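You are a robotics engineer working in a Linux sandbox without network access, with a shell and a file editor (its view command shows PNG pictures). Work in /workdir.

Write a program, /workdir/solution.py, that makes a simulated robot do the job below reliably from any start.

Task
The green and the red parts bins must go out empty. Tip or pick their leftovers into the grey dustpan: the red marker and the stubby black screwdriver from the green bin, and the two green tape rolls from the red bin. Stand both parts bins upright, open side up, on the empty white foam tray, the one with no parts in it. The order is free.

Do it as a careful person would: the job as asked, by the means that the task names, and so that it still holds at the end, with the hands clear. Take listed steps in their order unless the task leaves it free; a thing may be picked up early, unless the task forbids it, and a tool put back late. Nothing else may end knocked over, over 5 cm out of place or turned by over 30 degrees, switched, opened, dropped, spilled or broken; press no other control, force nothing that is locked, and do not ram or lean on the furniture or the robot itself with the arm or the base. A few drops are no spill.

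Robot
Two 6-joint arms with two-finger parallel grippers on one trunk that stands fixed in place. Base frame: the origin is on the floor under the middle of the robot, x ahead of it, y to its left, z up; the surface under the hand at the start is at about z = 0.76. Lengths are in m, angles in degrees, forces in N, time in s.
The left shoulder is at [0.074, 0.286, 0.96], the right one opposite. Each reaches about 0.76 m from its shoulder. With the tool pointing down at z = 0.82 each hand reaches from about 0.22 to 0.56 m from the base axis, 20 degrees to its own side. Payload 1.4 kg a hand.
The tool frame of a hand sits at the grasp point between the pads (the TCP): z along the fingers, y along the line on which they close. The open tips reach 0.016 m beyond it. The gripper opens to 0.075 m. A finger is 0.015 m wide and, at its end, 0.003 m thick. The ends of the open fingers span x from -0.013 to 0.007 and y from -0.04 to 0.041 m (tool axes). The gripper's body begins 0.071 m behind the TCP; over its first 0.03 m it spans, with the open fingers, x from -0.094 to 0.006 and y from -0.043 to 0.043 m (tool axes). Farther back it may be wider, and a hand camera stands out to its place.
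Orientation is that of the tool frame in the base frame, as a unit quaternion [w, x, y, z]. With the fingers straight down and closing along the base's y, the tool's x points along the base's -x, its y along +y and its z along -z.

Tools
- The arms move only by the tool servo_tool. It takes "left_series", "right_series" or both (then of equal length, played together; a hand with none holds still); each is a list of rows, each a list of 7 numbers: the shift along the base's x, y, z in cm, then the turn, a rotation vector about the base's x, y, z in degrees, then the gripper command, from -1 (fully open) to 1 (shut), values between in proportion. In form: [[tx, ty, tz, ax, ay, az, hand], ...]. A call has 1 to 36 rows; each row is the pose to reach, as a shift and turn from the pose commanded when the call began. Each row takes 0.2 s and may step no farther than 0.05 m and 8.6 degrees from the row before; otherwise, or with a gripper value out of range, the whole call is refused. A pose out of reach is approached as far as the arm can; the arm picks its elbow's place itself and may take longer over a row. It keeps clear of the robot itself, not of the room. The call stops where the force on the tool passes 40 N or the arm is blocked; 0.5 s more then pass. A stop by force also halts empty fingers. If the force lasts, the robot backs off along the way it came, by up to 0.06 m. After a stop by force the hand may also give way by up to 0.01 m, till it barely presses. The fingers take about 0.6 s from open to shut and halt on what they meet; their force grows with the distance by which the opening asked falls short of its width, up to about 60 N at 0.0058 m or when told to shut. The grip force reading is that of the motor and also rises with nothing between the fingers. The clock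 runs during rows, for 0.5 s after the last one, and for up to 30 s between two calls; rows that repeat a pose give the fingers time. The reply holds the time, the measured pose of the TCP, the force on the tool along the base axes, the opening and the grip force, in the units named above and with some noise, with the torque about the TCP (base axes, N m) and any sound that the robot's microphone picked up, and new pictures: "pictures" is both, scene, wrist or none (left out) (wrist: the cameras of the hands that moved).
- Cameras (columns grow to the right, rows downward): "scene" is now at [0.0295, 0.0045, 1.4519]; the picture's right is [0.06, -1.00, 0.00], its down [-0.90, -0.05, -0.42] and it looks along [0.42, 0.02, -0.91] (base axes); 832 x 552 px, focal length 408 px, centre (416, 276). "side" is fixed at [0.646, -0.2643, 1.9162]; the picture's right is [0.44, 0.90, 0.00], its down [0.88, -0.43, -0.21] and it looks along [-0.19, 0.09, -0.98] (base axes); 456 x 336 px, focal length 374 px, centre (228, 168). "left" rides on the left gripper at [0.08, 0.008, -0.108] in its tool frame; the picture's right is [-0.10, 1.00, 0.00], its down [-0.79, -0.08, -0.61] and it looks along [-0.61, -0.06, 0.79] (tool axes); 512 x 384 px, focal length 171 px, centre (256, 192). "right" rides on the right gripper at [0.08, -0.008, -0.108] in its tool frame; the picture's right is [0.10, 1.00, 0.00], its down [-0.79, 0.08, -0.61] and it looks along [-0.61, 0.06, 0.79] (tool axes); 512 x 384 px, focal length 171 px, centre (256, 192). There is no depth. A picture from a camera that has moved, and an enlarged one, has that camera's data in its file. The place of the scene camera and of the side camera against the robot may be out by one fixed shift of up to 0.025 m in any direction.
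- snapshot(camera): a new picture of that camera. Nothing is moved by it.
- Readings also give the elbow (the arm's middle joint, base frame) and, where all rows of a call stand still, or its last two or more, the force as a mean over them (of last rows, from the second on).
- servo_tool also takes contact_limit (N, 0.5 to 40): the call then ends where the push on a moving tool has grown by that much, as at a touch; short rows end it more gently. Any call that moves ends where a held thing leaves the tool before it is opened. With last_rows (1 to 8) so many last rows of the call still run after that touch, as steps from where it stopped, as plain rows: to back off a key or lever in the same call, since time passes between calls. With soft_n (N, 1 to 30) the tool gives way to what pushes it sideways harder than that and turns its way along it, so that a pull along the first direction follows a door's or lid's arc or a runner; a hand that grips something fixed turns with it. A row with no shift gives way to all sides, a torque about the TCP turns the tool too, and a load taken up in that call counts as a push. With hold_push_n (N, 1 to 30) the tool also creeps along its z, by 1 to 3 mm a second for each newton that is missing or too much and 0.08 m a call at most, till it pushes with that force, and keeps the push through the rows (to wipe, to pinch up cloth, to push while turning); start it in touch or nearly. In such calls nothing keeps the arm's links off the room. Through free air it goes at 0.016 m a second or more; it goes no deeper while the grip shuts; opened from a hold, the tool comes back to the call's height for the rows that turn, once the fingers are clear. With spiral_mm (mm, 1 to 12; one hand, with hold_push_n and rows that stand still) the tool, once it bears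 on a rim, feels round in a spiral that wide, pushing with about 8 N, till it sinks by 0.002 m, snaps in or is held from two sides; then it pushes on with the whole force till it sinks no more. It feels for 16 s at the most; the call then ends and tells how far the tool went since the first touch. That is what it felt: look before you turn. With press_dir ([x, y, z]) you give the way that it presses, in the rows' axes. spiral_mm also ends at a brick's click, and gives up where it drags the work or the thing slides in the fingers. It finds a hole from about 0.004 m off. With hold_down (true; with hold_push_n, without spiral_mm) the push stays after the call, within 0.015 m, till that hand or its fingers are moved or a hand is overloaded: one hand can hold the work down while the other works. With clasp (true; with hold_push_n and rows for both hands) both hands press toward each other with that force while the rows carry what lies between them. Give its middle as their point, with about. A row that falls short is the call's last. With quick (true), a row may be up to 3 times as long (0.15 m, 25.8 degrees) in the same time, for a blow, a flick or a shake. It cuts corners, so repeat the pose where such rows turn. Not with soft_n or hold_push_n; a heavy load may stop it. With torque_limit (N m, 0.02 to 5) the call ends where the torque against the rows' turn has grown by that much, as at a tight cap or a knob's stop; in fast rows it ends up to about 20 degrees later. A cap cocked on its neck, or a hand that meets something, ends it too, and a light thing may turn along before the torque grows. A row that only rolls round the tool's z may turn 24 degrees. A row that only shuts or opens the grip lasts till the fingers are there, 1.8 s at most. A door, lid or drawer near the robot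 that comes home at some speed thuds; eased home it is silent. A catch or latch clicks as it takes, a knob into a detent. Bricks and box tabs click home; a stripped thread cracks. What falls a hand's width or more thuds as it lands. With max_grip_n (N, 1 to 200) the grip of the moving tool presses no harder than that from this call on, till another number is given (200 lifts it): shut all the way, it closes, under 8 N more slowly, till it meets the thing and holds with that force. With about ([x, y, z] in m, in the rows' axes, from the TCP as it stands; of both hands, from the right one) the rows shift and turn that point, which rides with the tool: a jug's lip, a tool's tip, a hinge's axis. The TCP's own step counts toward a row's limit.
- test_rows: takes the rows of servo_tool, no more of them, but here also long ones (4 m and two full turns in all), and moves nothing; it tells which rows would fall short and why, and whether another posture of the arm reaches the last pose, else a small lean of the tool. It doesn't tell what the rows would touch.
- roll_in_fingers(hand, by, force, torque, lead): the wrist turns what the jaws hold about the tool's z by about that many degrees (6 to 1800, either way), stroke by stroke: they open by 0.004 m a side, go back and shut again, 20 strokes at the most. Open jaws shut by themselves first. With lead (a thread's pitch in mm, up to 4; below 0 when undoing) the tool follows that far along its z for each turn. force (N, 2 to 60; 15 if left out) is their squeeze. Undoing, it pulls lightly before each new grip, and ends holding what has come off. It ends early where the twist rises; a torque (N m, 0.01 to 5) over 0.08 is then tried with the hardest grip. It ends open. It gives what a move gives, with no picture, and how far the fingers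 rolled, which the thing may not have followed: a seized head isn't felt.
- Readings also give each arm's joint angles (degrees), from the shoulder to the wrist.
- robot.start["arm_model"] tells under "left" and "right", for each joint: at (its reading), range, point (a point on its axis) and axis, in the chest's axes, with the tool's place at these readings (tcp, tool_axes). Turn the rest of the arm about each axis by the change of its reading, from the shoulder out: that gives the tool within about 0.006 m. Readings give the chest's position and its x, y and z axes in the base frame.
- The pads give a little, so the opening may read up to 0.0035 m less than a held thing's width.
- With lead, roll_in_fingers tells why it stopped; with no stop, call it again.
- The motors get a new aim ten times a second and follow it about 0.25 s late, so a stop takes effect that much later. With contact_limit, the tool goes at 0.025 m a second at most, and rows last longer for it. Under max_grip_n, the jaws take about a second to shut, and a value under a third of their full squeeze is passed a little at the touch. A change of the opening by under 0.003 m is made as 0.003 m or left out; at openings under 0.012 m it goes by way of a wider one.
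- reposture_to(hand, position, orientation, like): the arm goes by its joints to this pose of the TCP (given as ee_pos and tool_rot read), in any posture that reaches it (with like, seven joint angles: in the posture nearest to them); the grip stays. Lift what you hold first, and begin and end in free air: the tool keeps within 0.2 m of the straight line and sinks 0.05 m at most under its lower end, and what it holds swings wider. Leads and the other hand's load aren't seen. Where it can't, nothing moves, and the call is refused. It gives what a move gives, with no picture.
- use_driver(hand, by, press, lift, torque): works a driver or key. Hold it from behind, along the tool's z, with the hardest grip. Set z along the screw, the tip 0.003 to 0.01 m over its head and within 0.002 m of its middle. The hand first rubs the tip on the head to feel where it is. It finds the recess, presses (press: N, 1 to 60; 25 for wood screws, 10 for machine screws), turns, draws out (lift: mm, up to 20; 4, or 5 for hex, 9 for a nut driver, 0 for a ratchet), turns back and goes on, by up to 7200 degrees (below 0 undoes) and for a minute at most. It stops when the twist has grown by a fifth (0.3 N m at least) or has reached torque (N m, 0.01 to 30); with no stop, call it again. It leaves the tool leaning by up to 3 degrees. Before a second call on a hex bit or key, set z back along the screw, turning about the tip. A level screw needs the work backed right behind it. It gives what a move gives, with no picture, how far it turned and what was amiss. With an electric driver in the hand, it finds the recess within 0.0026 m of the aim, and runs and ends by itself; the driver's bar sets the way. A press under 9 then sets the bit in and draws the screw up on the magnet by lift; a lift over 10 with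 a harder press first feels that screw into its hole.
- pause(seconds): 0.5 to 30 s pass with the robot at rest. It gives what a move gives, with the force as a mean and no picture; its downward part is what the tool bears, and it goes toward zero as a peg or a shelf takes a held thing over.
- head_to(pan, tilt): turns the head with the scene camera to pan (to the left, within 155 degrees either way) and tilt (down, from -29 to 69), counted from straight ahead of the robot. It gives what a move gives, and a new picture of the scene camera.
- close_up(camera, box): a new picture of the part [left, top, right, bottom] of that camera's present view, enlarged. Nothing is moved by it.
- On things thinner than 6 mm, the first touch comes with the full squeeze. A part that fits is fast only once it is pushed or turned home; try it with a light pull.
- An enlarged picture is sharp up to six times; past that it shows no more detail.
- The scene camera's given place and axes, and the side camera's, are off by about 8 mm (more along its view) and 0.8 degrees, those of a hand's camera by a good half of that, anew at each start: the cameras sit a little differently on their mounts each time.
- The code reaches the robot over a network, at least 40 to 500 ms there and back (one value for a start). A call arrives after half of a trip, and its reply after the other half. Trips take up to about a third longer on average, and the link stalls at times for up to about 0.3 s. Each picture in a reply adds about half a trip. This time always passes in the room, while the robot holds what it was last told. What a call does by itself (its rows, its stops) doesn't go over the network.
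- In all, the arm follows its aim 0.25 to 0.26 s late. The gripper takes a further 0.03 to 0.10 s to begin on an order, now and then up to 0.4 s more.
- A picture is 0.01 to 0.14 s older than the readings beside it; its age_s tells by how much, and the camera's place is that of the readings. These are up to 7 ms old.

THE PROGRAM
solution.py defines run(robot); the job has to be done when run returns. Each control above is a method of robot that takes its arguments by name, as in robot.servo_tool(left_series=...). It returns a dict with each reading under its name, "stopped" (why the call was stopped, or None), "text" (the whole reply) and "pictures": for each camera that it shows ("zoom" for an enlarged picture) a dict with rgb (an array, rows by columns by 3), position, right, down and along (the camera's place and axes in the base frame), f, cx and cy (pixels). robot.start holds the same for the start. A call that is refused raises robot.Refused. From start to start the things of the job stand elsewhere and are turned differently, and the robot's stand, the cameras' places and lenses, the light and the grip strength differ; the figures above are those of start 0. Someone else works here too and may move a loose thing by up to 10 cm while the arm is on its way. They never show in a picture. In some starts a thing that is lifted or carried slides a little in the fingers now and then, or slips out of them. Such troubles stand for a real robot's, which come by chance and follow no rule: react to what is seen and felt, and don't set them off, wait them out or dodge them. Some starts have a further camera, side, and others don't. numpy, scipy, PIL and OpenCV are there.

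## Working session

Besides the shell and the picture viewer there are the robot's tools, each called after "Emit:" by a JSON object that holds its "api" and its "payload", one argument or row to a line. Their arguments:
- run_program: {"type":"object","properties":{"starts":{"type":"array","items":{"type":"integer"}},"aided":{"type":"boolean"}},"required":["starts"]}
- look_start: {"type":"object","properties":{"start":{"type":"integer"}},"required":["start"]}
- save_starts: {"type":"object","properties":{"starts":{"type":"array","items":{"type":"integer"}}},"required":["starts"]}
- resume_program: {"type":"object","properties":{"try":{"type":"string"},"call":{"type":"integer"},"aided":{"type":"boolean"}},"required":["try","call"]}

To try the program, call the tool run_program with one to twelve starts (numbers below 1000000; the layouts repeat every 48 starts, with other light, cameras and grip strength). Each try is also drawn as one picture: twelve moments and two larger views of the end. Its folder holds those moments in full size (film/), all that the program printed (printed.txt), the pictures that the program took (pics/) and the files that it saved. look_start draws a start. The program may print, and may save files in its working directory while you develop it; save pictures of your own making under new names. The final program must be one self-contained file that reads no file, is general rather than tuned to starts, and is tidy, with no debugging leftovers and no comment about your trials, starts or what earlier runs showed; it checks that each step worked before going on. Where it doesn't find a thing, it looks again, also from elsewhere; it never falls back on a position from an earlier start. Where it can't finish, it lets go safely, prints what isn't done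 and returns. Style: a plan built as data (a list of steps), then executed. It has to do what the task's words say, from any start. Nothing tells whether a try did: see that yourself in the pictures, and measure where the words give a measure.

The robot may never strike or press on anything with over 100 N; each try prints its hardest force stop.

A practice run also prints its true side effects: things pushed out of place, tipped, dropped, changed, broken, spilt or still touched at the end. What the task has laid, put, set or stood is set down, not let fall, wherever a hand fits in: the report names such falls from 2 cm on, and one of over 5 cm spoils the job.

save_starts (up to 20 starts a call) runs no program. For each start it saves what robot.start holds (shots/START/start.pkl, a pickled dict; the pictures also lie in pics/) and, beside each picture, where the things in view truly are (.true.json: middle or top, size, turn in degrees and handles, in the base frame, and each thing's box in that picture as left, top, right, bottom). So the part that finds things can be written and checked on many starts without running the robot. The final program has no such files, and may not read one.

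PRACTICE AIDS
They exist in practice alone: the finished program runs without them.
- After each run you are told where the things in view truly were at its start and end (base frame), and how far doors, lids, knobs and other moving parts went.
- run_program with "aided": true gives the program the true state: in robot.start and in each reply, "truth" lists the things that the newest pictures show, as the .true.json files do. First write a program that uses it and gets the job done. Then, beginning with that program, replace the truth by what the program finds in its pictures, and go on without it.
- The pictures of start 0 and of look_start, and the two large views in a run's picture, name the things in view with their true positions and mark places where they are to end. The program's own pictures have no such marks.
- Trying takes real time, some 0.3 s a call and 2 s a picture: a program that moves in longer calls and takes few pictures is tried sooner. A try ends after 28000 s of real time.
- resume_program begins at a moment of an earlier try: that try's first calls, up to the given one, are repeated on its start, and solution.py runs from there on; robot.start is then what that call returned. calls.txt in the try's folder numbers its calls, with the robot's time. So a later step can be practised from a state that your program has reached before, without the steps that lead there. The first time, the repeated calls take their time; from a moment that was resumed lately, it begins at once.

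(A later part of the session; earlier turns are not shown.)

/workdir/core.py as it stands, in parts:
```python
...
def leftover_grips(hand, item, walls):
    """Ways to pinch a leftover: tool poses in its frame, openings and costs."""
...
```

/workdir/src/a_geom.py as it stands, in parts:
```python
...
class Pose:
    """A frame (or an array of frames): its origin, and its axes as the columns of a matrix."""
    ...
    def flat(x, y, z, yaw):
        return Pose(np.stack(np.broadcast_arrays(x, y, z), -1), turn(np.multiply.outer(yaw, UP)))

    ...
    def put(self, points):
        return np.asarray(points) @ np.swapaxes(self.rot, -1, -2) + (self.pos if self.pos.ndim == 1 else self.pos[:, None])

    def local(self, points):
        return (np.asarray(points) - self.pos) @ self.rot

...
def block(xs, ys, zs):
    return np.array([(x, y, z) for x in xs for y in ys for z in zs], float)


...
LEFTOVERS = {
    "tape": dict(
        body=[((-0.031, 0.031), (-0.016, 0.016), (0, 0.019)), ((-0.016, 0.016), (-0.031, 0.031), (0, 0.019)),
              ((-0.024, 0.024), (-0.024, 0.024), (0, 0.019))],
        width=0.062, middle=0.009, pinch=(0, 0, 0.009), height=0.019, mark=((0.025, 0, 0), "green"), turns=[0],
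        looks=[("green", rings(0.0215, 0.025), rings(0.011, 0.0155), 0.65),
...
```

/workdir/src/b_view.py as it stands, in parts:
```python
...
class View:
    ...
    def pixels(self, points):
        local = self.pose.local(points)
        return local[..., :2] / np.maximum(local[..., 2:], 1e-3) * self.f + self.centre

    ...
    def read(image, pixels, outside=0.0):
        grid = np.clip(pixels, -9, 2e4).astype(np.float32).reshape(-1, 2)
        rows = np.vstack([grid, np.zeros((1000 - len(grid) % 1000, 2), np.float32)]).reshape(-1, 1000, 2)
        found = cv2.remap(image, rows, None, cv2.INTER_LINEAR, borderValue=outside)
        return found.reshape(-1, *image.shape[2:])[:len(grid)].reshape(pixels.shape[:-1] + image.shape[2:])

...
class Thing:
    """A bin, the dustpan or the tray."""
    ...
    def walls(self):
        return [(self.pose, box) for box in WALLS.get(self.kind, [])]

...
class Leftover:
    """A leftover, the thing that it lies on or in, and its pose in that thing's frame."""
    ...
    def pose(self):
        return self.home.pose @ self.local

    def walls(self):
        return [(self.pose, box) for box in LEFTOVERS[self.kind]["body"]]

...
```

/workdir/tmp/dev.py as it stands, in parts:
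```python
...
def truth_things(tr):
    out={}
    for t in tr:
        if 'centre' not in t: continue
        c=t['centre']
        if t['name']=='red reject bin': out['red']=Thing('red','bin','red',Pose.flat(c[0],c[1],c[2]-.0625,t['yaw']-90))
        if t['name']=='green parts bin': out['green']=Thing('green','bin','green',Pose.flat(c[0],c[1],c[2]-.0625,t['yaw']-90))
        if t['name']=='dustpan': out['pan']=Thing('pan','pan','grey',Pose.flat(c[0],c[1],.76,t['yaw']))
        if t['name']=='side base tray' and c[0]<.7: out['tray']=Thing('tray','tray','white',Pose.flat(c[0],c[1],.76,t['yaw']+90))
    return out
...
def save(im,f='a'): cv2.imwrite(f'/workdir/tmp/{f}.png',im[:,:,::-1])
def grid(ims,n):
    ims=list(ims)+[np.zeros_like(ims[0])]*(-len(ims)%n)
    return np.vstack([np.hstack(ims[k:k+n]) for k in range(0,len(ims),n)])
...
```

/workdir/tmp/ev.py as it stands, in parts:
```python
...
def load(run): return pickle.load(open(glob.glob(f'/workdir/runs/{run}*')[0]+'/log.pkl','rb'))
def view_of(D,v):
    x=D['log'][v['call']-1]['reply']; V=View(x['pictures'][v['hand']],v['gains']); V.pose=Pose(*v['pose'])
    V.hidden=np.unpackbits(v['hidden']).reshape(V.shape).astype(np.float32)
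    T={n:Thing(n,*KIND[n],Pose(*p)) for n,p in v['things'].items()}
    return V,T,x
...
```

```bash
cd /workdir; ls runs; ls runs/009_start0; cat runs/009_start1/printed.txt | cut -c1-220 | tail -n +1 | head -170
```

```text
003_start0
004_start0
005_start4
006_start1
006_start11
006_start14
006_start16
006_start18
006_start3
006_start5
006_start8
007_start4
008_start4
009_start0
009_start1
009_start3
009_start5
calls.txt
film
film.png
log.pkl
pics
printed.txt
solution.py
   search tray 0.91
   search red bin 0.74
   search green bin 0.7
   search dustpan 0.85
  [3] survey tra 0.95/101 red 0.92/76 gre 0.88/80 dus 0.89/110 | tra 0.570,-0.423,1 red 0.514,0.063,-179 gre 0.485,-0.105,2 dus 0.480,0.300,1 edge 0.372
      red/ta 0.052,-0.001,0 s0.72 v1.0 | red/ta -0.045,0.000,0 s0.61 v1.0 | gre/ma 0.010,-0.002,-1 s0.52 v0.9 | gre/sc 0.062,0.002,97 s0.78 v1.0 |
step: the first tape roll into the dustpan
  [5] look tra 0.84/19 red 0.79/137 gre 0.89/46 dus 0.79/90 d [ 6.2  0.8 -4.1] [ 1.1  1.1 -0.3]
      red/ta 0.0510,-0.0007,0 s0.82 v1.0 | red/ta -0.0483,-0.0005,0 s0.74 v1.0 |
   pick tape 1.0 0.075
   settle [-0.0004 -0.0001 -0.0002] 0.2
   lower None [ 0.0009 -0.0017  0.0026] [0.0, 0.5, 1.5]
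  [11] look red 0.92/232 gre 1.00/51 dus 1.00/25 d [-0.3  1.1 -0.1] [ 0.1 -0.2  0.1]
   settle [-0.0005 -0.0014 -0.0006] 0.4
   lower None [-0.0006  0.0014 -0.0007] [-0.8, 0.0, 0.5]
   width 0.0613
  [18] look red 0.99/89 gre 1.00/4 dus 0.84/177 d [ -4.2 -11.1  -2.1] [-1.1 -0.   0.1]
      dus/sc 0.1412,-0.1012,-49 s0.61 v1.0 |
   drop tape 1.1 [0.02  0.05  0.003] 180.0
  [20] look red 1.00/47 dus 0.76/230 d [-0.4 -1.2  3.1] [ 0.2 -0.1 -0. ]
   settle [0.0002 0.0004 0.    ] 0.1
   lower None [-0.0002  0.0003  0.0036] [-1.5, -0.1, 3.1]
  [26] survey tra 0.94/102 red 0.89/76 gre 0.86/78 dus 0.90/110 | tra 0.570,-0.423,1 red 0.514,0.062,-179 gre 0.485,-0.105,2 dus 0.480,0.300,0 edge 0.372
      red/ta -0.046,-0.000,0 s0.59 v1.0 | gre/ma 0.010,-0.002,-2 s0.52 v0.9 | gre/sc 0.062,0.002,96 s0.79 v1.0 | dus/ta 0.020,0.050,0 s0.67 v1.0 |
step: the second tape roll into the dustpan
  [29] look tra 1.00/1 red 1.00/102 gre 0.96/45 dus 0.76/37 d [ 9.9  8.8 -3. ] [1.  0.9 0.8]
      red/ta -0.0532,-0.0008,0 s0.84 v1.0 |
   pick tape 1.1 0.075
   settle [ 0.0006 -0.0002  0.0002] 0.3
  [32] look tra 1.00/6 red 0.99/103 gre 0.94/47 dus 0.82/33 d [-0.  -0.2 -0.8] [ 0.2 -0.  -0.1]
      red/ta -0.0531,-0.0008,0 s0.85 v1.0 |
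   pick tape 1.0 0.075
   settle [ 0.001   0.0001 -0.0005] 0.4
   lower None [ 0.0025 -0.0007  0.0117] [2.6, -2.5, 1.9]
trouble: the hand met something on its way down
  [36] survey tra 0.94/102 red 0.89/73 gre 0.82/79 dus 0.89/110 | tra 0.570,-0.423,1 red 0.513,0.063,-178 gre 0.486,-0.105,2 dus 0.480,0.301,0 edge 0.372
      red/ta -0.045,0.001,0 s0.58 v1.0 | gre/ma 0.010,-0.002,-1 s0.52 v0.9 | gre/sc 0.062,0.002,97 s0.80 v1.0 | dus/ta 0.020,0.050,0 s0.68 v1.0 |
step: the second tape roll into the dustpan
  [39] look tra 1.00/10 red 0.99/99 gre 0.96/46 dus 0.94/36 d [ 1.1 -0.2  1.1] [-0.3  0.2 -0.1]
      red/ta -0.0527,-0.0004,0 s0.84 v1.0 |
   pick tape 1.0 0.075
   settle [-0.0003 -0.0008  0.002 ] 0.4
   lower None [-0.0009 -0.0003  0.0003] [-5.4, 3.4, 2.2]
  [45] look red 0.95/55 d [ 0.  -1.1  2. ] [ 0.4 -1.6  0.2]
   settle [-0.0005  0.0003 -0.001 ] 0.1
   lower None [ 0.0013 -0.0004 -0.0004] [-0.5, -0.4, 2.3]
   width 0.0602
  [52] look red 1.00/38 dus 0.92/93 d [-8.2 -7.5 -5.8] [-1.5  0.6 -0.4]
      dus/ta 0.0255,0.0513,0 s0.86 v0.5 | dus/sc 0.0673,-0.1134,6 s0.61 v0.6 |
   drop tape 4.2 [0.09  0.01  0.003] 150.0
  [54] look red 1.00/26 gre 0.85/20 dus 0.79/126 d [-2.5  0.2  4.8] [-0.1 -0.1  0.2]
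   settle [ 0.0003 -0.0003 -0.0001] 0.4
   lower None [0.0009 0.0007 0.0025] [0.9, 0.2, 2.7]
  [63] survey tra 0.93/103 red 0.88/77 gre 0.87/78 dus 0.88/110 | tra 0.570,-0.423,1 red 0.514,0.062,-179 gre 0.485,-0.105,2 dus 0.480,0.301,1 edge 0.372
      gre/ma 0.010,-0.002,-2 s0.51 v0.9 | gre/sc 0.062,0.002,97 s0.78 v1.0 | dus/ta 0.093,0.006,0 s0.64 v1.0 | dus/ta 0.020,0.050,0 s0.68 v1.0 |
step: the red bin onto the tray
   carry red bin 0.1 left [ 0.    -0.073  0.105] 0.03 [0.11 0.08 0.  ] -178.94241529936116
  [65] look tra 1.00/20 red 1.00/96 gre 0.97/30 dus 0.88/95 d [10.3  8.1 -2.1] [ 0.3  1.3 -0.8]
   settle [-0.0012  0.0002 -0.001 ] 0.1
  [69] look tra 1.00/1 red 0.94/127 gre 1.00/33 dus 0.94/88 d [ 0.  -1.6 -1.4] [ 0.4 -0.4  0.5]
   settle [-0.0001 -0.0003  0.0003] 0.4
   lower None [0.     0.0017 0.0003] [5.0, -3.6, 1.3]
   width 0.0028
  [75] watch tra 0.95/223 red 0.91/109 gre 0.79/165 dus 0.90/21 d [ 6.3  2.  -3.4] [0.4 4.2 1.3]
   settle [-0.0005 -0.0004  0.0013] 0.6
  [78] watch tra 0.95/216 red 0.84/113 gre 0.86/163 dus 0.50/4 d [ 2.4 -2.2 -2.6] [1.2 0.4 0.3]
   lower None [ 0.0011 -0.0028  0.006 ] [4.7, -4.7, 3.3]
  [83] survey tra 0.95/101 red 0.88/85 gre 0.91/79 dus 0.88/84 | tra 0.570,-0.423,1 red 0.481,0.073,-180 gre 0.485,-0.105,2 dus 0.480,0.300,0 edge 0.372
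      gre/ma 0.010,-0.002,-1 s0.51 v0.9 | gre/sc 0.062,0.002,96 s0.79 v1.0 | dus/ta 0.094,0.007,0 s0.64 v1.0 | dus/ta 0.020,0.051,0 s0.67 v1.0 |
step: the red bin onto the tray
   carry red bin 2.5 right [0.02  0.073 0.105] 0.018 [-0.028 -0.09   0.02 ] 180.0
  [86] look tra 0.85/20 red 0.95/95 gre 0.87/98 dus 1.00/22 d [-1.6 -2.2  5.6] [-0.7 -1.4  2.5]
   settle [-0.0005  0.0011 -0.0007] 0.3
  [89] look tra 1.00/14 red 0.94/125 gre 0.77/90 dus 1.00/16 d [-0.9  0.7 -0.4] [-0.2 -0.3 -0.6]
   settle [0.0002 0.0008 0.0006] 0.3
   lower None [ 0.0001 -0.0011  0.0049] [-1.0, -0.1, 2.5]
   width 0.0028
  [96] watch tra 0.79/33 red 0.91/95 gre 0.89/27 dus 1.00/41 d [-0.7 -2.1 -6.3] [ 0.4 -1.9 -1. ]
  [98] watch tra 0.73/189 red 0.91/183 gre 0.74/131 d [ 20.9  -4.9 -11.2] [-3.5  6.7  0.5]
   settle [ 0.0005  0.     -0.0004] 0.2
  [101] watch tra 0.72/222 red 0.85/199 gre 0.78/119 d [ 0.7 -2.2 -1.7] [ 0.1  0.3 -0.3]
   settle [-0.0008 -0.0001 -0.0006] 0.2
   lower None [0.0004 0.0008 0.0063] [0.4, -1.2, -0.4]
  [108] survey tra 1.00/67 red 0.75/76 gre 0.95/77 dus 0.92/109 | tra 0.569,-0.423,1 red 0.540,-0.508,177 gre 0.486,-0.106,2 dus 0.480,0.301,1 edge 0.372
      gre/ma 0.010,-0.001,-2 s0.54 v0.9 | gre/sc 0.061,0.003,97 s0.79 v1.0 | dus/ta 0.094,0.005,0 s0.66 v1.0 | dus/ta 0.019,0.048,0 s0.67 v1.0 |
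step: the marker into the dustpan
   carry green bin 0.1 right [ 0.    -0.073  0.105] 0.03 [0.095 0.06  0.   ] 2.31539239362743
  [110] look tra 0.98/58 red 1.00/31 gre 0.92/123 dus 0.99/91 d [-15.9  11.   20.4] [ 2.8 -5.7  0.9]
   settle [0.0002 0.0002 0.0001] 0.1
  [113] look tra 0.89/53 red 1.00/34 gre 0.92/146 dus 0.99/71 d [ 1.9 -1.3 -0.7] [ 0.3  0.  -0.2]
   settle [-0.0009 -0.0005 -0.0005] 0.3
   lower None [0.0001 0.0006 0.0013] [0.1, 0.0, 2.1]
   width 0.0028
  [121] watch tra 0.92/13 red 0.87/97 gre 0.87/115 dus 0.83/12 d [ 8.8 -3.1 -5.2] [0.2 2.9 0.5]
   settle [-0.0019  0.0013 -0.002 ] 0.5
  [126] watch tra 0.95/39 red 0.81/111 gre 0.91/112 dus 0.75/56 d [-2.6  3.  -1.2] [-1.3  0.7  0.7]
   settle [ 0.0053 -0.0024  0.0011] 1.5
  [131] watch tra 0.97/29 red 0.83/106 gre 0.92/105 dus 0.75/57 d [ 1.7 -2.6  0.7] [-0.5 -0.2 -0.8]
   settle [ 0.0001 -0.0009 -0.0014] 0.1
  [134] watch tra 0.97/31 red 0.84/106 gre 0.87/109 dus 0.75/57 d [ 0.8  0.2 -0.8] [-0.4 -0.   0. ]
   lower None [ 0.0003 -0.0007  0.0048] [6.9, 4.0, -0.2]
  [140] survey tra 1.00/75 red 0.74/76 gre 0.91/75 dus 0.83/111 | tra 0.569,-0.422,0 red 0.540,-0.508,177 gre 0.469,0.060,2 dus 0.480,0.302,0 edge 0.372
      gre/sc 0.058,0.003,98 s0.80 v1.0 | dus/ta 0.020,0.048,0 s0.69 v1.0 | dus/ta 0.094,0.004,0 s0.66 v1.0 |
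step: the marker into the dustpan
  [143] look gre 0.96/117 dus 0.64/14 d [-4.  -1.6 10.8] [ 0.5 -1.8 -1. ]
      gre/ma -0.0197,0.0006,180 s0.96 v1.0 | gre/sc 0.0635,0.0045,92 s0.81 v1.0 |
  [145] look tra 0.97/59 red 0.95/22 gre 0.70/111 dus 0.81/125 d [-5.9  5.3 -0.9] [-1.6 -3.5 -0.6]
      gre/ma -0.0144,-0.0012,179 s0.97 v1.0 | gre/sc 0.0619,-0.0009,100 s0.75 v0.9 |
   pick marker 0.7 0.046
   settle [-0.0017  0.0007 -0.0029] 0.6
   lower None [ 0.0015 -0.0012  0.0056] [-0.7, 0.1, 1.8]
  [151] look tra 0.33/24 gre 0.38/224 dus 0.53/15 d [-5.4 -1.2  1.3] [0.9 1.6 0. ]
   settle [0.0003 0.0003 0.0009] 0.2
   lower None [ 0.0019 -0.0001  0.0038] [-0.6, -0.1, 1.9]
   width 0.0191
  [156] !! [] stopped in row 7 (left hand): the held thing left the tool; the commanded pose is now the measured one
trouble: the left arm stopped: stopped in row 7 (left hand): the held thing left the tool; the commanded pose is now the measured one
  [160] survey tra 1.00/75 red 0.72/76 gre 0.89/75 dus 0.83/111 | tra 0.569,-0.422,0 red 0.540,-0.508,177 gre 0.469,0.060,2 dus 0.480,0.302,1 edge 0.372
      gre/sc 0.058,0.002,98 s0.81 v1.0 | dus/ta 0.094,0.004,0 s0.66 v1.0 | dus/ta 0.020,0.048,0 s0.69 v1.0 |
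step: the marker into the dustpan
  [163] look tra 1.00/17 gre 0.98/92 d [10.7 -0.  -3.3] [-1.  -0.  -0.8]
      gre/ma -0.0305,-0.0058,-179 s0.96 v1.0 | gre/sc 0.0640,0.0003,91 s0.85 v1.0 |
  [165] look tra 0.98/64 red 1.00/15 gre 0.78/111 dus 0.75/132 d [-7.   0.4  1.8] [ 0.4 -1.5  0.6]
      gre/ma -0.0249,-0.0055,-179 s0.97 v1.0 | gre/sc 0.0613,0.0033,100 s0.80 v0.8 |
   pick marker 0.5 0.046
   settle [-0.0003  0.0008  0.0007] 0.1
   lower None [ 0.0007 -0.0019  0.0036] [1.1, 0.0, 0.8]
  [168] look tra 0.67/24 gre 0.47/220 dus 0.92/12 d [-2.7  1.4  1.5] [ 0.1 -0.3  1.3]
   settle [ 0.0004 -0.0001  0.0001] 0.1
   lower None [-0.0013  0.0007 -0.0006] [-1.9, 1.5, 1.2]
   width 0.017
  [174] look tra 0.79/19 gre 0.94/94 dus 0.92/169 d [-1.6 -3.2 -0.3] [-1.7 -0.4 -2.2]
      dus/ta 0.0221,0.0520,0 s0.84 v1.0 | dus/ta 0.0969,0.0071,0 s0.83 v1.0 | dus/ma 0.0735,-0.1052,151 s0.65 v0.7 | dus/ma 0.0606,-0.0260,-82 s0.55 v1.0 | dus/ma 0.1672,-0.0747,176 s0.55 v1.0 | dus/sc 0.0081,0.1156,-3 s
   drop marker 108.9 [ 0.045 -0.015  0.003] 180.0
  [176] look gre 0.87/101 dus 0.85/217 d [-1.1 -2.2  1.1] [ 0.1 -0.3  0.2]
   settle [-0.0003 -0.0004 -0.0014] 0.2
   lower None [-0.0008  0.0008  0.0104] [0.9, -1.3, 5.5]
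  [183] survey tra 1.00/75 red 0.75/76 gre 0.91/75 dus 0.83/111 | tra 0.569,-0.422,0 red 0.540,-0.508,177 gre 0.469,0.060,2 dus 0.480,0.302,1 edge 0.372
      gre/sc 0.058,0.003,98 s0.83 v1.0 | dus/ta 0.094,0.004,0 s0.66 v1.0 | dus/ta 0.020,0.048,0 s0.69 v1.0 | dus/ma 0.049,-0.034,178 s0.65 v0.8 |
step: the screwdriver into the dustpan
   carry green bin 0.1 left [0.    0.073 0.105] 0.03 [0.11 0.01 0.  ] -12.91485250810486
  [185] look tra 0.98/55 gre 0.97/142 dus 0.78/180 d [ 4.   2.1 -3.2] [1.4 1.1 0.8]
   settle [ 0.0011 -0.0004 -0.0009] 0.5
  [189] look tra 0.98/55 gre 0.96/113 dus 0.77/174 d [-0.1  1.6 -0. ] [-0.2  0.  -0.1]
   settle [-0.0002  0.001  -0.0015] 0.1
   lower None [-0.0003 -0.0011  0.0021] [0.2, -0.2, 1.7]
   width 0.0028
  [197] watch tra 0.95/171 red 0.58/171 gre 0.93/123 dus 0.60/5 d [7.6 1.5 0.2] [-0.4  4.2  0.5]
   settle [ 0.0005 -0.0012  0.0007] 0.8
  [201] watch tra 0.95/177 red 0.60/176 gre 0.95/128 d [ 2.   0.3 -4.2] [ 0.2  3.8 -0.7]
   settle [ 0.0001 -0.0019  0.0003] 0.3
  [206] watch tra 0.95/177 red 0.59/176 gre 0.93/164 d [-2.4 -2.2  4.2] [1.5 4.1 0.8]
   settle [ 0.     -0.0026 -0.0001] 0.7
  [211] watch tra 0.95/177 red 0.59/176 gre 0.94/124 d [ 2.8  1.1 -4.1] [ 0.1  2.9 -0.9]
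   lower None [ 0.0027 -0.0031  0.0033] [4.9, 0.2, 6.4]
  [216] survey tra 1.00/75 red 0.74/76 gre 0.98/90 dus 0.92/111 | tra 0.569,-0.422,0 red 0.540,-0.508,177 gre 0.478,0.008,-13 dus 0.480,0.302,0 edge 0.372
      gre/sc 0.063,0.004,97 s0.79 v1.0 | dus/ta 0.094,0.005,0 s0.66 v1.0 | dus/ta 0.019,0.048,0 s0.68 v1.0 | dus/ma 0.049,-0.034,178 s0.67 v0.8 |
step: the screwdriver into the dustpan
  [219] look gre 0.66/142 dus 0.04/28 d [14.2  4.1 -7.6] [-0.6 -5.5  2.5]
      gre/ta 0.0662,-0.0145,0 s0.51 v0.8 | gre/sc 0.0637,0.0023,91 s0.59 v0.8 |
   pick screwdriver 54.4 0.06
trouble: the hand has no room to take the screwdriver
  [222] survey tra 1.00/75 red 0.75/76 gre 0.97/90 dus 0.92/111 | tra 0.569,-0.422,0 red 0.540,-0.508,177 gre 0.477,0.008,-13 dus 0.480,0.302,0 edge 0.372
      gre/sc 0.063,0.004,96 s0.78 v1.0 | dus/ta 0.020,0.049,0 s0.68 v1.0 | dus/ta 0.094,0.005,0 s0.64 v1.0 | dus/ma 0.048,-0.034,178 s0.66 v0.8 |
step: the screwdriver into the dustpan
  [225] look gre 0.66/150 dus 0.08/24 d [-0.3 -0.7  4.8] [ 0.3 -1.   0.5]
      gre/sc 0.0629,0.0065,92 s0.62 v0.9 |
   pick screwdriver 1.6 0.06
   settle [-0.0007  0.0006  0.0011] 0.1
  [230] look gre 0.66/150 dus 0.00/15 d [-2.3 -2.   0.8] [ 0.3 -0.9  0.4]
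```

```bash
cd /workdir/tmp; python3 ev.py 009_start1 143 145 151 168 174 219; tail -n 22 ../runs/009_start1/printed.txt | cut -c1-200
```

```text
      gre/sc 0.063,0.004,96 s0.78 v1.0 | dus/ta 0.020,0.049,0 s0.68 v1.0 | dus/ta 0.094,0.005,0 s0.64 v1.0 | dus/ma 0.048,-0.034,178 s0.66 v0.8 |
step: the screwdriver into the dustpan
  [225] look gre 0.66/150 dus 0.08/24 d [-0.3 -0.7  4.8] [ 0.3 -1.   0.5]
      gre/sc 0.0629,0.0065,92 s0.62 v0.9 |
   pick screwdriver 1.6 0.06
   settle [-0.0007  0.0006  0.0011] 0.1
  [230] look gre 0.66/150 dus 0.00/15 d [-2.3 -2.   0.8] [ 0.3 -0.9  0.4]
      gre/sc 0.0635,0.0069,92 s0.65 v0.8 |
   pick screwdriver 1.5 0.05
   settle [-0.0006  0.0005 -0.0003] 0.2
   lower None [-0.0006 -0.0004  0.0001] [0.9, -1.1, 2.5]
  [235] look gre 0.83/152 d [-4.2  2.7  0.4] [-2.3 -1.5  0.1]
   settle [0.0011 0.0004 0.0011] 0.4
   lower None [ 0.0036 -0.0041  0.0045] [0.4, -0.5, 1.8]
   width 0.0334
  [239] !! [] stopped in row 7 (left hand): the held thing left the tool; the commanded pose is now the measured one
trouble: the left arm stopped: stopped in row 7 (left hand): the held thing left the tool; the commanded pose is now the measured one
   lower None [ 0.0043 -0.0028  0.0108] [-3.6, 2.6, 2.2]
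  [246] survey tra 1.00/75 red 0.72/76 gre 0.96/90 dus 0.91/111 | tra 0.569,-0.422,0 red 0.540,-0.508,177 gre 0.477,0.008,-13 dus 0.480,0.302,1 edge 0.372
      gre/sc 0.073,-0.010,33 s0.76 v0.9 | dus/ta 0.094,0.005,0 s0.65 v1.0 | dus/ta 0.020,0.049,0 s0.68 v1.0 | dus/ma 0.049,-0.033,178 s0.66 v0.8 |
GAVE UP
END calls 246 pics 55 cpu 67
```

View /workdir/tmp/a.png

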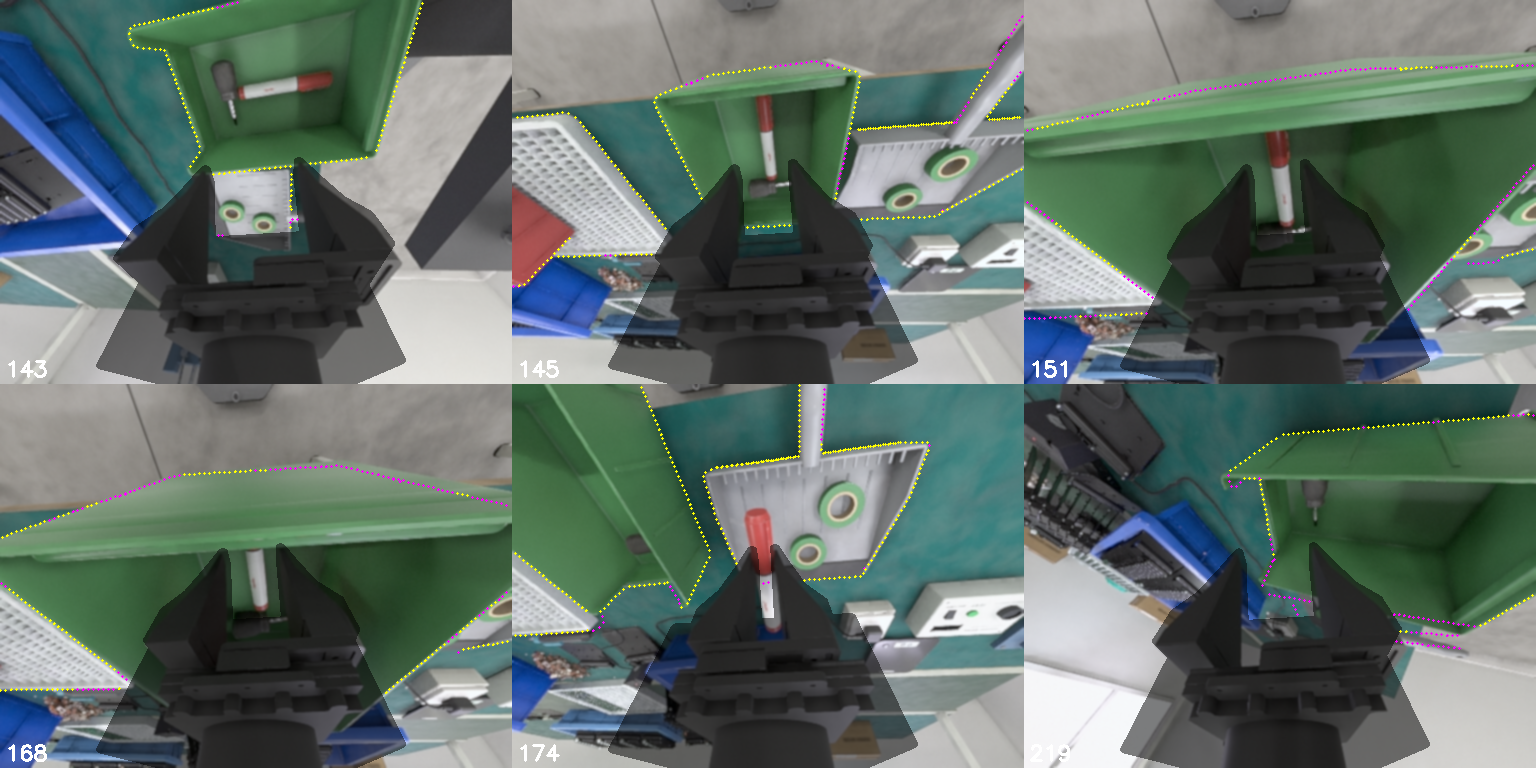

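```bash
cd /workdir/tmp; cat > q.py <<'E'
from ev import *
D=load(sys.argv[1])
for k in map(int,sys.argv[2:]):
    c=D['log'][k-1]; r=c['reply']
    print(k,c['name'],{a:(b if 'series' not in a else (len(b),np.round(b[-1],1))) for a,b in c['kw'].items()})
    print('   ',r['stopped'],'t',r['t'],r['left_ee_pos'],r['left_width'],r['left_grasp_force'],r['left_contact_force'], '|', r['right_width'],r['right_grasp_force'])
    print('   ',[l for l in r['text'].split('\n') if not l.startswith(('left_','right_','t:','chest','head'))][:6])
E
python3 q.py 009_start1 155 156 157 171 172 238 239 240 241 242; sed -n '155,157p;238,241p' ../runs/009_start1/calls.txt | cut -c1-200
```

```text
155 servo_tool {'left_series': (7, array([0., 0., 0., 0., 0., 0., 1.])), 'max_grip_n': 25}
    None t 353.8 [0.4175, 0.0605, 0.7864] 0.0191 20.9 [0.6, -1.2, 0.6] | 0.0158 0.1
    ["left joints allow a turn about the tool's z of: [150.0, -80.0]"]
156 servo_tool {'left_series': (13, array([ 0.3, -0.2, 14.8, -0.3, -0.6, -0. ,  1. ]))}
    stopped in row 7 (left hand): the held thing left the tool; the commanded pose is now the measured one t 356.4 [0.4168, 0.0598, 0.8603] 0.0 0.6 [0.0, 0.5, -0.1] | 0.0158 0.0
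    ["left joints allow a turn about the tool's z of: [150.0, -80.0]", 'stopped in row 7 (left hand): the held thing left the tool; the commanded pose is now the measured one']
157 servo_tool {'left_series': (3, array([0. , 0. , 0. , 0. , 0. , 0. , 0.6])), 'max_grip_n': 200}
    None t 357.8 [0.4169, 0.0599, 0.8603] 0.014 0.1 [0.0, 0.0, 0.5] | 0.0158 0.1
    ["left joints allow a turn about the tool's z of: [150.0, -80.0]"]
171 servo_tool {'left_series': (7, array([0., 0., 0., 0., 0., 0., 1.])), 'max_grip_n': 25}
    None t 402.0 [0.3999, 0.0532, 0.7836] 0.017 21.4 [-2.9, 1.4, 1.3] | 0.0158 0.1
    ["left joints allow a turn about the tool's z of: [160.0, -80.0]"]
172 servo_tool {'left_series': (14, array([ 0.3, -0.2, 15.1, -0.4, -0.7, -0. ,  1. ]))}
    None t 405.4 [0.4014, 0.0534, 0.9273] 0.017 21.7 [-2.0, 3.0, -2.3] | 0.0158 0.1
    ["left joints allow a turn about the tool's z of: [160.0, -80.0]"]
238 servo_tool {'left_series': (7, array([0., 0., 0., 0., 0., 0., 1.])), 'max_grip_n': 25}
    None t 546.4 [0.5173, -0.047, 0.8036] 0.0334 21.4 [2.1, -1.4, 1.4] | 0.0158 0.1
    ["left joints allow a turn about the tool's z of: [50.0, 0.0]"]
239 servo_tool {'left_series': (13, array([ 0.2, -0.2, 13.7, -0.2, -0.3, -0. ,  1. ]))}
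    stopped in row 7 (left hand): the held thing left the tool; the commanded pose is now the measured one t 548.8 [0.51, -0.0384, 0.8646] 0.0082 0.1 [-3.5, 3.3, -1.0] | 0.0158 0.1
    ["left joints allow a turn about the tool's z of: [30.0, 0.0]", 'stopped in row 7 (left hand): the held thing left the tool; the commanded pose is now the measured one']
240 servo_tool {'left_series': (10, array([ 0.2, -0.6,  6.9, -1.3, -1. , -0.7,  1. ]))}
    None t 551.4 [0.5104, -0.0428, 0.9337] 0.0 44.0 [-5.6, 4.9, -2.4] | 0.0158 0.0
    ["left joints allow a turn about the tool's z of: [0.0, 0.0]"]
241 servo_tool {'left_series': (27, array([  0.3,   0.4, -13.6,  -0.2,  -0.4,   0.9,   1. ])), 'contact_limit': 20}
    None t 557.8 [0.5177, -0.0459, 0.8131] 0.0 44.0 [-3.6, 2.6, 2.2] | 0.0158 0.1
    ["left joints allow a turn about the tool's z of: [60.0, 0.0]"]
242 servo_tool {'left_series': (3, array([0. , 0. , 0. , 0. , 0. , 0. , 0.6])), 'max_grip_n': 200}
    None t 559.2 [0.5205, -0.0485, 0.8152] 0.014 0.0 [-0.5, 0.6, 2.0] | 0.0158 0.0
    ["left joints allow a turn about the tool's z of: [60.0, 0.0]"]
155 353.8 s servo_tool
156 356.4 s servo_tool
157 357.8 s servo_tool
238 546.4 s servo_tool
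239 548.8 s servo_tool
240 551.4 s servo_tool
241 557.8 s servo_tool
```

```bash
cd /workdir/tmp; python3 ev.py 009_start1 | grep zoom; python3 ev.py 009_start1 197 201 206 211 121 126; python3 - <<'E'
from ev import *
D=load('009_start1')
x=D['log'][200]['reply']; print(x['pictures']['zoom']['rgb'].shape, x['pictures']['zoom']['f']); print([t for t in x['truth'] if 'green parts' in t['name']])
E
```

```text
75 zoom  red [ 1. -4. -4.] 1° t4/0 gre [-0. -2.  0.] 1° t0/0 dus [-6. -9.  0.] 1° t0/None
78 zoom  red [ 4. -4. -8.] 2° t1/4 gre [ 1. -2.  0.] 1° t0/0 dus [-5. -9.  0.] 1° t0/None
96 zoom  red [-1. -6.  2.] -0° t3/6 gre [ 2. -2.  0.] 1° t0/0 dus [-5. -6.  0.] 0° t0/None
98 zoom  red [ 7. -4. -8.] -0° t7/6 gre [1. 1. 0.] 1° t0/0 dus [-4. -4.  0.] 0° t0/None
101 zoom  red [ 7. -5. -9.] 0° t0/1 gre [1. 2. 0.] 1° t0/0 dus [-4. -4.  0.] 0° t0/None
121 zoom  red [-2.  5.  1.] 0° t0/0 gre [-2. -3. -4.] 0° t4/2 dus [-14.  -7.   0.] 1° t0/None
126 zoom  red [-1.  3.  1.] 0° t0/0 gre [ 8. -5. -5.] 1° t2/2 dus [-1. -8.  0.] 0° t0/None
131 zoom  red [-1.  3.  1.] 0° t0/0 gre [ 8. -6. -5.] 1° t2/5 dus [ 1. -7.  0.] 0° t0/None
134 zoom  red [-0.  3.  1.] 0° t0/0 gre [11. -5. -5.] 1° t0/3 dus [ 2. -7.  0.] 0° t0/None
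197 zoom  red [1. 2. 0.] -2° t0/0 gre [ 2. -4.  3.] 1° t4/2 dus [-4. -4.  0.] 0° t0/None
201 zoom  red [0. 3. 0.] -2° t0/0 gre [ 2. -2. -1.] -0° t3/1 dus [-4. -4.  0.] 0° t0/None
206 zoom  red [0. 3. 0.] -2° t0/0 gre [ 0. -4.  3.] 1° t4/3 dus [-4. -4.  0.] 0° t0/None
211 zoom  red [0. 3. 0.] -2° t0/0 gre [ 3. -2. -1.] 0° t3/1 dus [-4. -4.  0.] 0° t0/None
(552, 832, 3) 755.2
[{'name': 'green parts bin', 'centre': [0.474, 0.015, 0.824], 'size': [0.15, 0.235, 0.125], 'yaw': 77.0, 'tilt': 1, 'foot_top_z': [0.76, 0.888], 'handles': [[0.585, -0.012, 0.826]]}]
```

View /workdir/tmp/a.png

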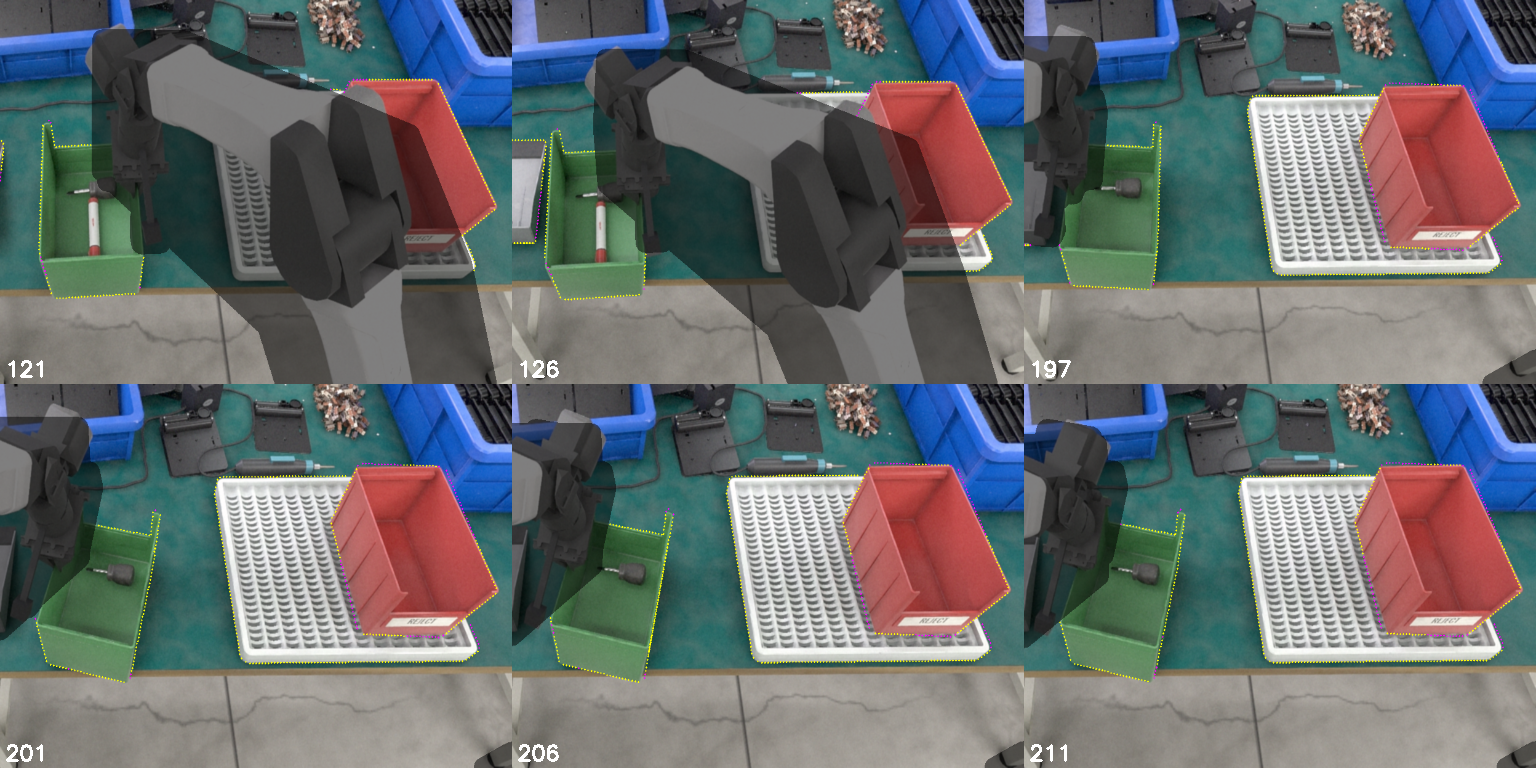

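```bash
cd /workdir/tmp; python3 - <<'E'
from dev import *
import collections
C=collections.defaultdict(list)
for s in range(30):
    f=glob.glob(f'/workdir/shots/{s}/pics/*scene*.true.json')[0]
    tr=json.load(open(f)); tr=tr if isinstance(tr,list) else tr.get('things',tr)
    edge=[t['centre'][0] for t in tr if t['name']=='side base tray' and t['centre'][0]<.7][0]-.19
    for t in tr:
        c=t.get('centre') or t.get('top')
        if c: C[t['name']].append((c[0]-edge,c[1]))
for n,v in C.items():
    v=np.array(v); print(n,len(v),v.min(0),v.max(0))
b=Thing('b','bin','red',Pose.flat(.45,.1,.76,0))
for kind,yaws in (('tape',[0]),('marker',[0,20]),('screwdriver',[90,45,0])):
    for yaw in yaws:
        print(kind,yaw)
        for v in (0,.015,.025,.035,.045,.055):
            row=[]
            for u in (-.075,-.06,-.04,0,.04,.06,.075):
                it=Leftover(kind,b,Pose.flat(u,v,.004,yaw),1,1)
                pts=it.local.put(np.vstack([block(*x) for x in LEFTOVERS[kind]['body']]))
                if abs(pts[:,0]).max()>.113 or abs(pts[:,1]).max()>.071: row.append('   -'); continue
                row.append(f'{leftover_grips("left",it,b.walls())[2].min():4.0f}')
            print('  v',v,*row)
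E
```

```text
Traceback (most recent call last):
  File "<stdin>", line 7, in <module>
KeyError: 'centre'
```

```bash
cd /workdir/tmp; cat > cov.py <<'E'
from dev import *
b=Thing('b','bin','red',Pose.flat(.45,.1,.76,0))
for kind,yaws in (('tape',[0]),('marker',[0,20]),('screwdriver',[90,45,0])):
    for yaw in yaws:
        print(kind,yaw)
        for v in (-.05,-.035,-.02,0,.02,.035,.05) if kind!='tape' else (0,.01,.02,.03,.037):
            row=[]
            for u in (-.078,-.06,-.04,0,.04,.06,.078):
                it=Leftover(kind,b,Pose.flat(u,v,.004,yaw),1,1)
                pts=it.local.put(np.vstack([block(*x) for x in LEFTOVERS[kind]['body']]))
                if abs(pts[:,0]).max()>.113 or abs(pts[:,1]).max()>.071: row.append('   -'); continue
                row.append(f'{leftover_grips("left",it,b.walls())[2].min():4.0f}')
            print(f'  v{v:6.3f}',*row)
E
python3 cov.py; python3 - <<'E'
from dev import *
import collections
C=collections.defaultdict(list)
for s in range(30):
    f=glob.glob(f'/workdir/shots/{s}/pics/*scene*.true.json')[0]
    tr=json.load(open(f)); tr=tr if isinstance(tr,list) else tr.get('things',tr)
    tr=[t for t in tr if 'centre' in t]
    edge=[t['centre'][0] for t in tr if t['name']=='side base tray' and t['centre'][0]<.7][0]-.19
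    for t in tr:
        c=t['centre']; C[t['name']].append((c[0]-edge,c[1]))
for n,v in C.items():
    v=np.array(v); print(n,len(v),v.min(0),v.max(0))
E
```

```text
tape 0
  v 0.000    1    1    1    1    1    1    1
  v 0.010   54   54    2    2    2   54   54
  v 0.020   54   54    1    1    1   54   54
  v 0.030   54   54    1    1    1   54   54
  v 0.037   54   54    1    1    1   54   54
marker 0
  v-0.050    -    -   54   54   54    -    -
  v-0.035    -    -    2    1    1    -    -
  v-0.020    -    -    0    0    0    -    -
  v 0.000    -    -    0    0    0    -    -
  v 0.020    -    -    0    0    0    -    -
  v 0.035    -    -    1    1    1    -    -
  v 0.050    -    -   54   54   54    -    -
marker 20
  v-0.050    -    -    -    -    -    -    -
  v-0.035    -    -    1    1    1    -    -
  v-0.020    -    -    0    0    0    -    -
  v 0.000    -    -    0    0    0    -    -
  v 0.020    -    -    1    1    1    -    -
  v 0.035    -    -    1    1    1    -    -
  v 0.050    -    -    -    -    -    -    -
screwdriver 90
  v-0.050    -    -    -    -    -    -    -
  v-0.035    -    -    -    -    -    -    -
  v-0.020   53    1    0    0    0    1    2
  v 0.000   53    1    0    0    0    1    2
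  v 0.020   54    1    1    1    1    1    3
  v 0.035    -    -    -    -    -    -    -
  v 0.050    -    -    -    -    -    -    -
screwdriver 45
  v-0.050    -    -    -    -    -    -    -
  v-0.035    -    -    -    -    -    -    -
  v-0.020    -    4    2    2    2    2    -
  v 0.000    -   53    3    3    2    2    -
  v 0.020    -   54    3    3    3    2    -
  v 0.035    -   54    3    2    2    3    -
  v 0.050    -    -    -    -    -    -    -
screwdriver 0
  v-0.050    -   54   54   54   54   54    -
  v-0.035    -    1    1    1    1    1    -
  v-0.020    -    1    1    1    1    1    -
  v 0.000    -    0    0    0    0    0    -
  v 0.020    -    1    1    1    1    1    -
  v 0.035    -    1    1    1    1    1    -
  v 0.050    -   54   54   54   54   54    -Traceback (most recent call last):
  File "<stdin>", line 8, in <module>
IndexError: list index out of range
```

```bash
cd /workdir/tmp; python3 - <<'E'
from ev import *
D=load('009_start1')
ims=[]
for call,name,c,z in ((11,'red bin',(.051,-.0007),.023),(176,'dustpan',(.0221,.052),.022),(143,'green bin',(.0635,.0045),.02),(145,'green bin',(-.0144,0),.013)):
    v=[v for v in D['views'] if v['call']==call][0]; V,T,x=view_of(D,v)
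    g=block(np.linspace(-.07,.07,420),np.linspace(-.07,.07,420),[0])+[*c,z]
    im=V.read(V.rgb,V.pixels(T[name].pose.put(g))).reshape(420,420,3)
    im=(np.clip(im,0,1)**.8*255).astype('uint8')
    for r in (.01,.02,.03): cv2.circle(im,(210,210),int(r*3000),(255,0,255),1)
    ims.append(im)
save(grid(ims,4))
tr=D['start']['truth']; print([(t['name'],t.get('centre'),t.get('size')) for t in tr])
E
```

```text
[('stubby screwdriver', [0.543, -0.1, 0.78], [0.095, 0.036, 0.033]), ('dustpan', [0.482, 0.312, 0.792], [0.343, 0.245, 0.064]), ('marker pen', [0.458, -0.102, 0.773], [0.135, 0.02, 0.018]), ('insulating tape', [0.46, 0.07, 0.773], [0.062, 0.062, 0.019]), ('insulating tape', [0.56, 0.07, 0.773], [0.062, 0.062, 0.019]), ('green parts bin', [0.478, -0.101, 0.822], [0.15, 0.235, 0.125]), ('side base tray', None, [0.36, 0.33]), ('red reject bin', [0.51, 0.07, 0.822], [0.15, 0.235, 0.125]), ('side base tray', [0.56, -0.42, 0.774], [0.394, 0.362, 0.028])]
```

View /workdir/tmp/a.png

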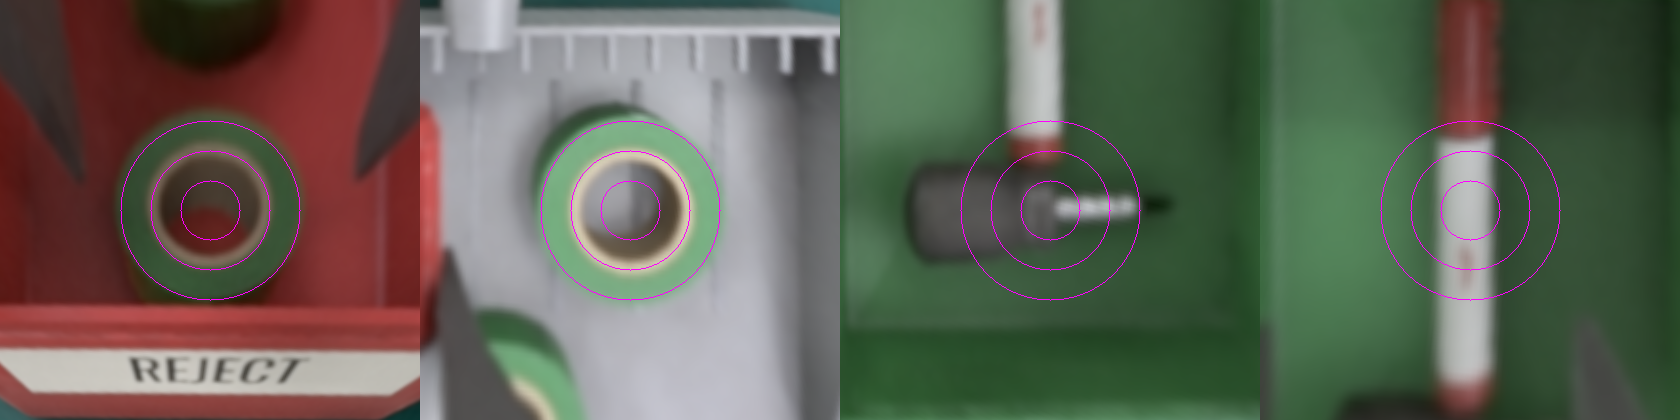

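```bash
cd /workdir/tmp; python3 q.py 009_start1 32 33 34 35 42 43 44 | cut -c1-330; python3 - <<'E'
from ev import *
D=load('009_start1')
for k in (33,34,42,43):
    r=D['log'][k-1]['reply']; print(k,r['left_joint angles'])
E
```

```text
32 servo_tool {'left_series': (1, array([ 0.,  0.,  0.,  0.,  0.,  0., -1.])), 'pictures': 'wrist'}
    None t 88.4 [0.5459, 0.0647, 0.9315] 0.075 0.0 [0.7, 0.8, -1.8] | 0.075 0.0
    ["left joints allow a turn about the tool's z of: [150.0, -90.0]"]
33 servo_tool {'left_series': (23, array([ -0.3,   0.2, -12.1,  -0.1,   1.4,   0. ,  -1. ])), 'contact_limit': 20}
    None t 96.0 [0.5474, 0.0639, 0.8311] 0.075 0.0 [2.6, -2.5, 1.9] | 0.075 0.1
    ["left joints allow a turn about the tool's z of: [150.0, -90.0]"]
34 servo_tool {'left_series': (8, array([ 0.3, -0.2, 11.3, -0.6, -1.1, -0. , -1. ]))}
    None t 98.2 [0.5469, 0.064, 0.9237] 0.075 0.0 [4.5, -3.1, -1.3] | 0.075 0.0
    ["left joints allow a turn about the tool's z of: [150.0, -90.0]"]
35 servo_tool {'left_series': (34, array([-23.4,  41.5,   8.2,  -4. ,  20.5,  33.3,  -1. ]))}
    None t 105.6 [0.3144, 0.4772, 1.016] 0.075 0.1 [2.3, 2.3, 1.7] | 0.075 0.1
    ["left joints allow a turn about the tool's z of: [120.0, -120.0]"]
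42 servo_tool {'left_series': (2, array([ 0.1,  0.3, -0.9,  0.3,  1.3,  0.3, -1. ]))}
    None t 124.6 [0.545, 0.0653, 0.9356] 0.075 0.0 [-0.5, 0.1, 0.5] | 0.075 0.0
    ["left joints allow a turn about the tool's z of: [150.0, -90.0]"]
43 servo_tool {'left_series': (2, array([-0.4, -0.3, -0.6,  0.3,  0.8,  0.1, -1. ]))}
    None t 125.6 [0.5431, 0.0639, 0.9329] 0.075 0.1 [3.0, -1.0, 1.7] | 0.075 0.1
    ["left joints allow a turn about the tool's z of: [150.0, -90.0]"]
44 servo_tool {'left_series': (23, array([ -0. ,   0.3, -11.7,   0. ,   0.5,   0.1,  -1. ])), 'contact_limit': 20}
    None t 130.9 [0.5425, 0.0644, 0.8186] 0.075 0.1 [-5.4, 3.4, 2.2] | 0.075 0.1
    ["left joints allow a turn about the tool's z of: [150.0, -90.0]"]
33 [27.8, 47.6, 0.0, 74.5, 27.5, 102.9, 25.4]
34 [27.8, 44.5, 0.0, 58.3, 47.8, 102.8, 25.4]
42 [28.1, 43.5, 0.0, 57.6, 49.2, 103.9, 25.5]
43 [28.4, 43.5, 0.0, 58.0, 49.1, 104.0, 25.7]
```

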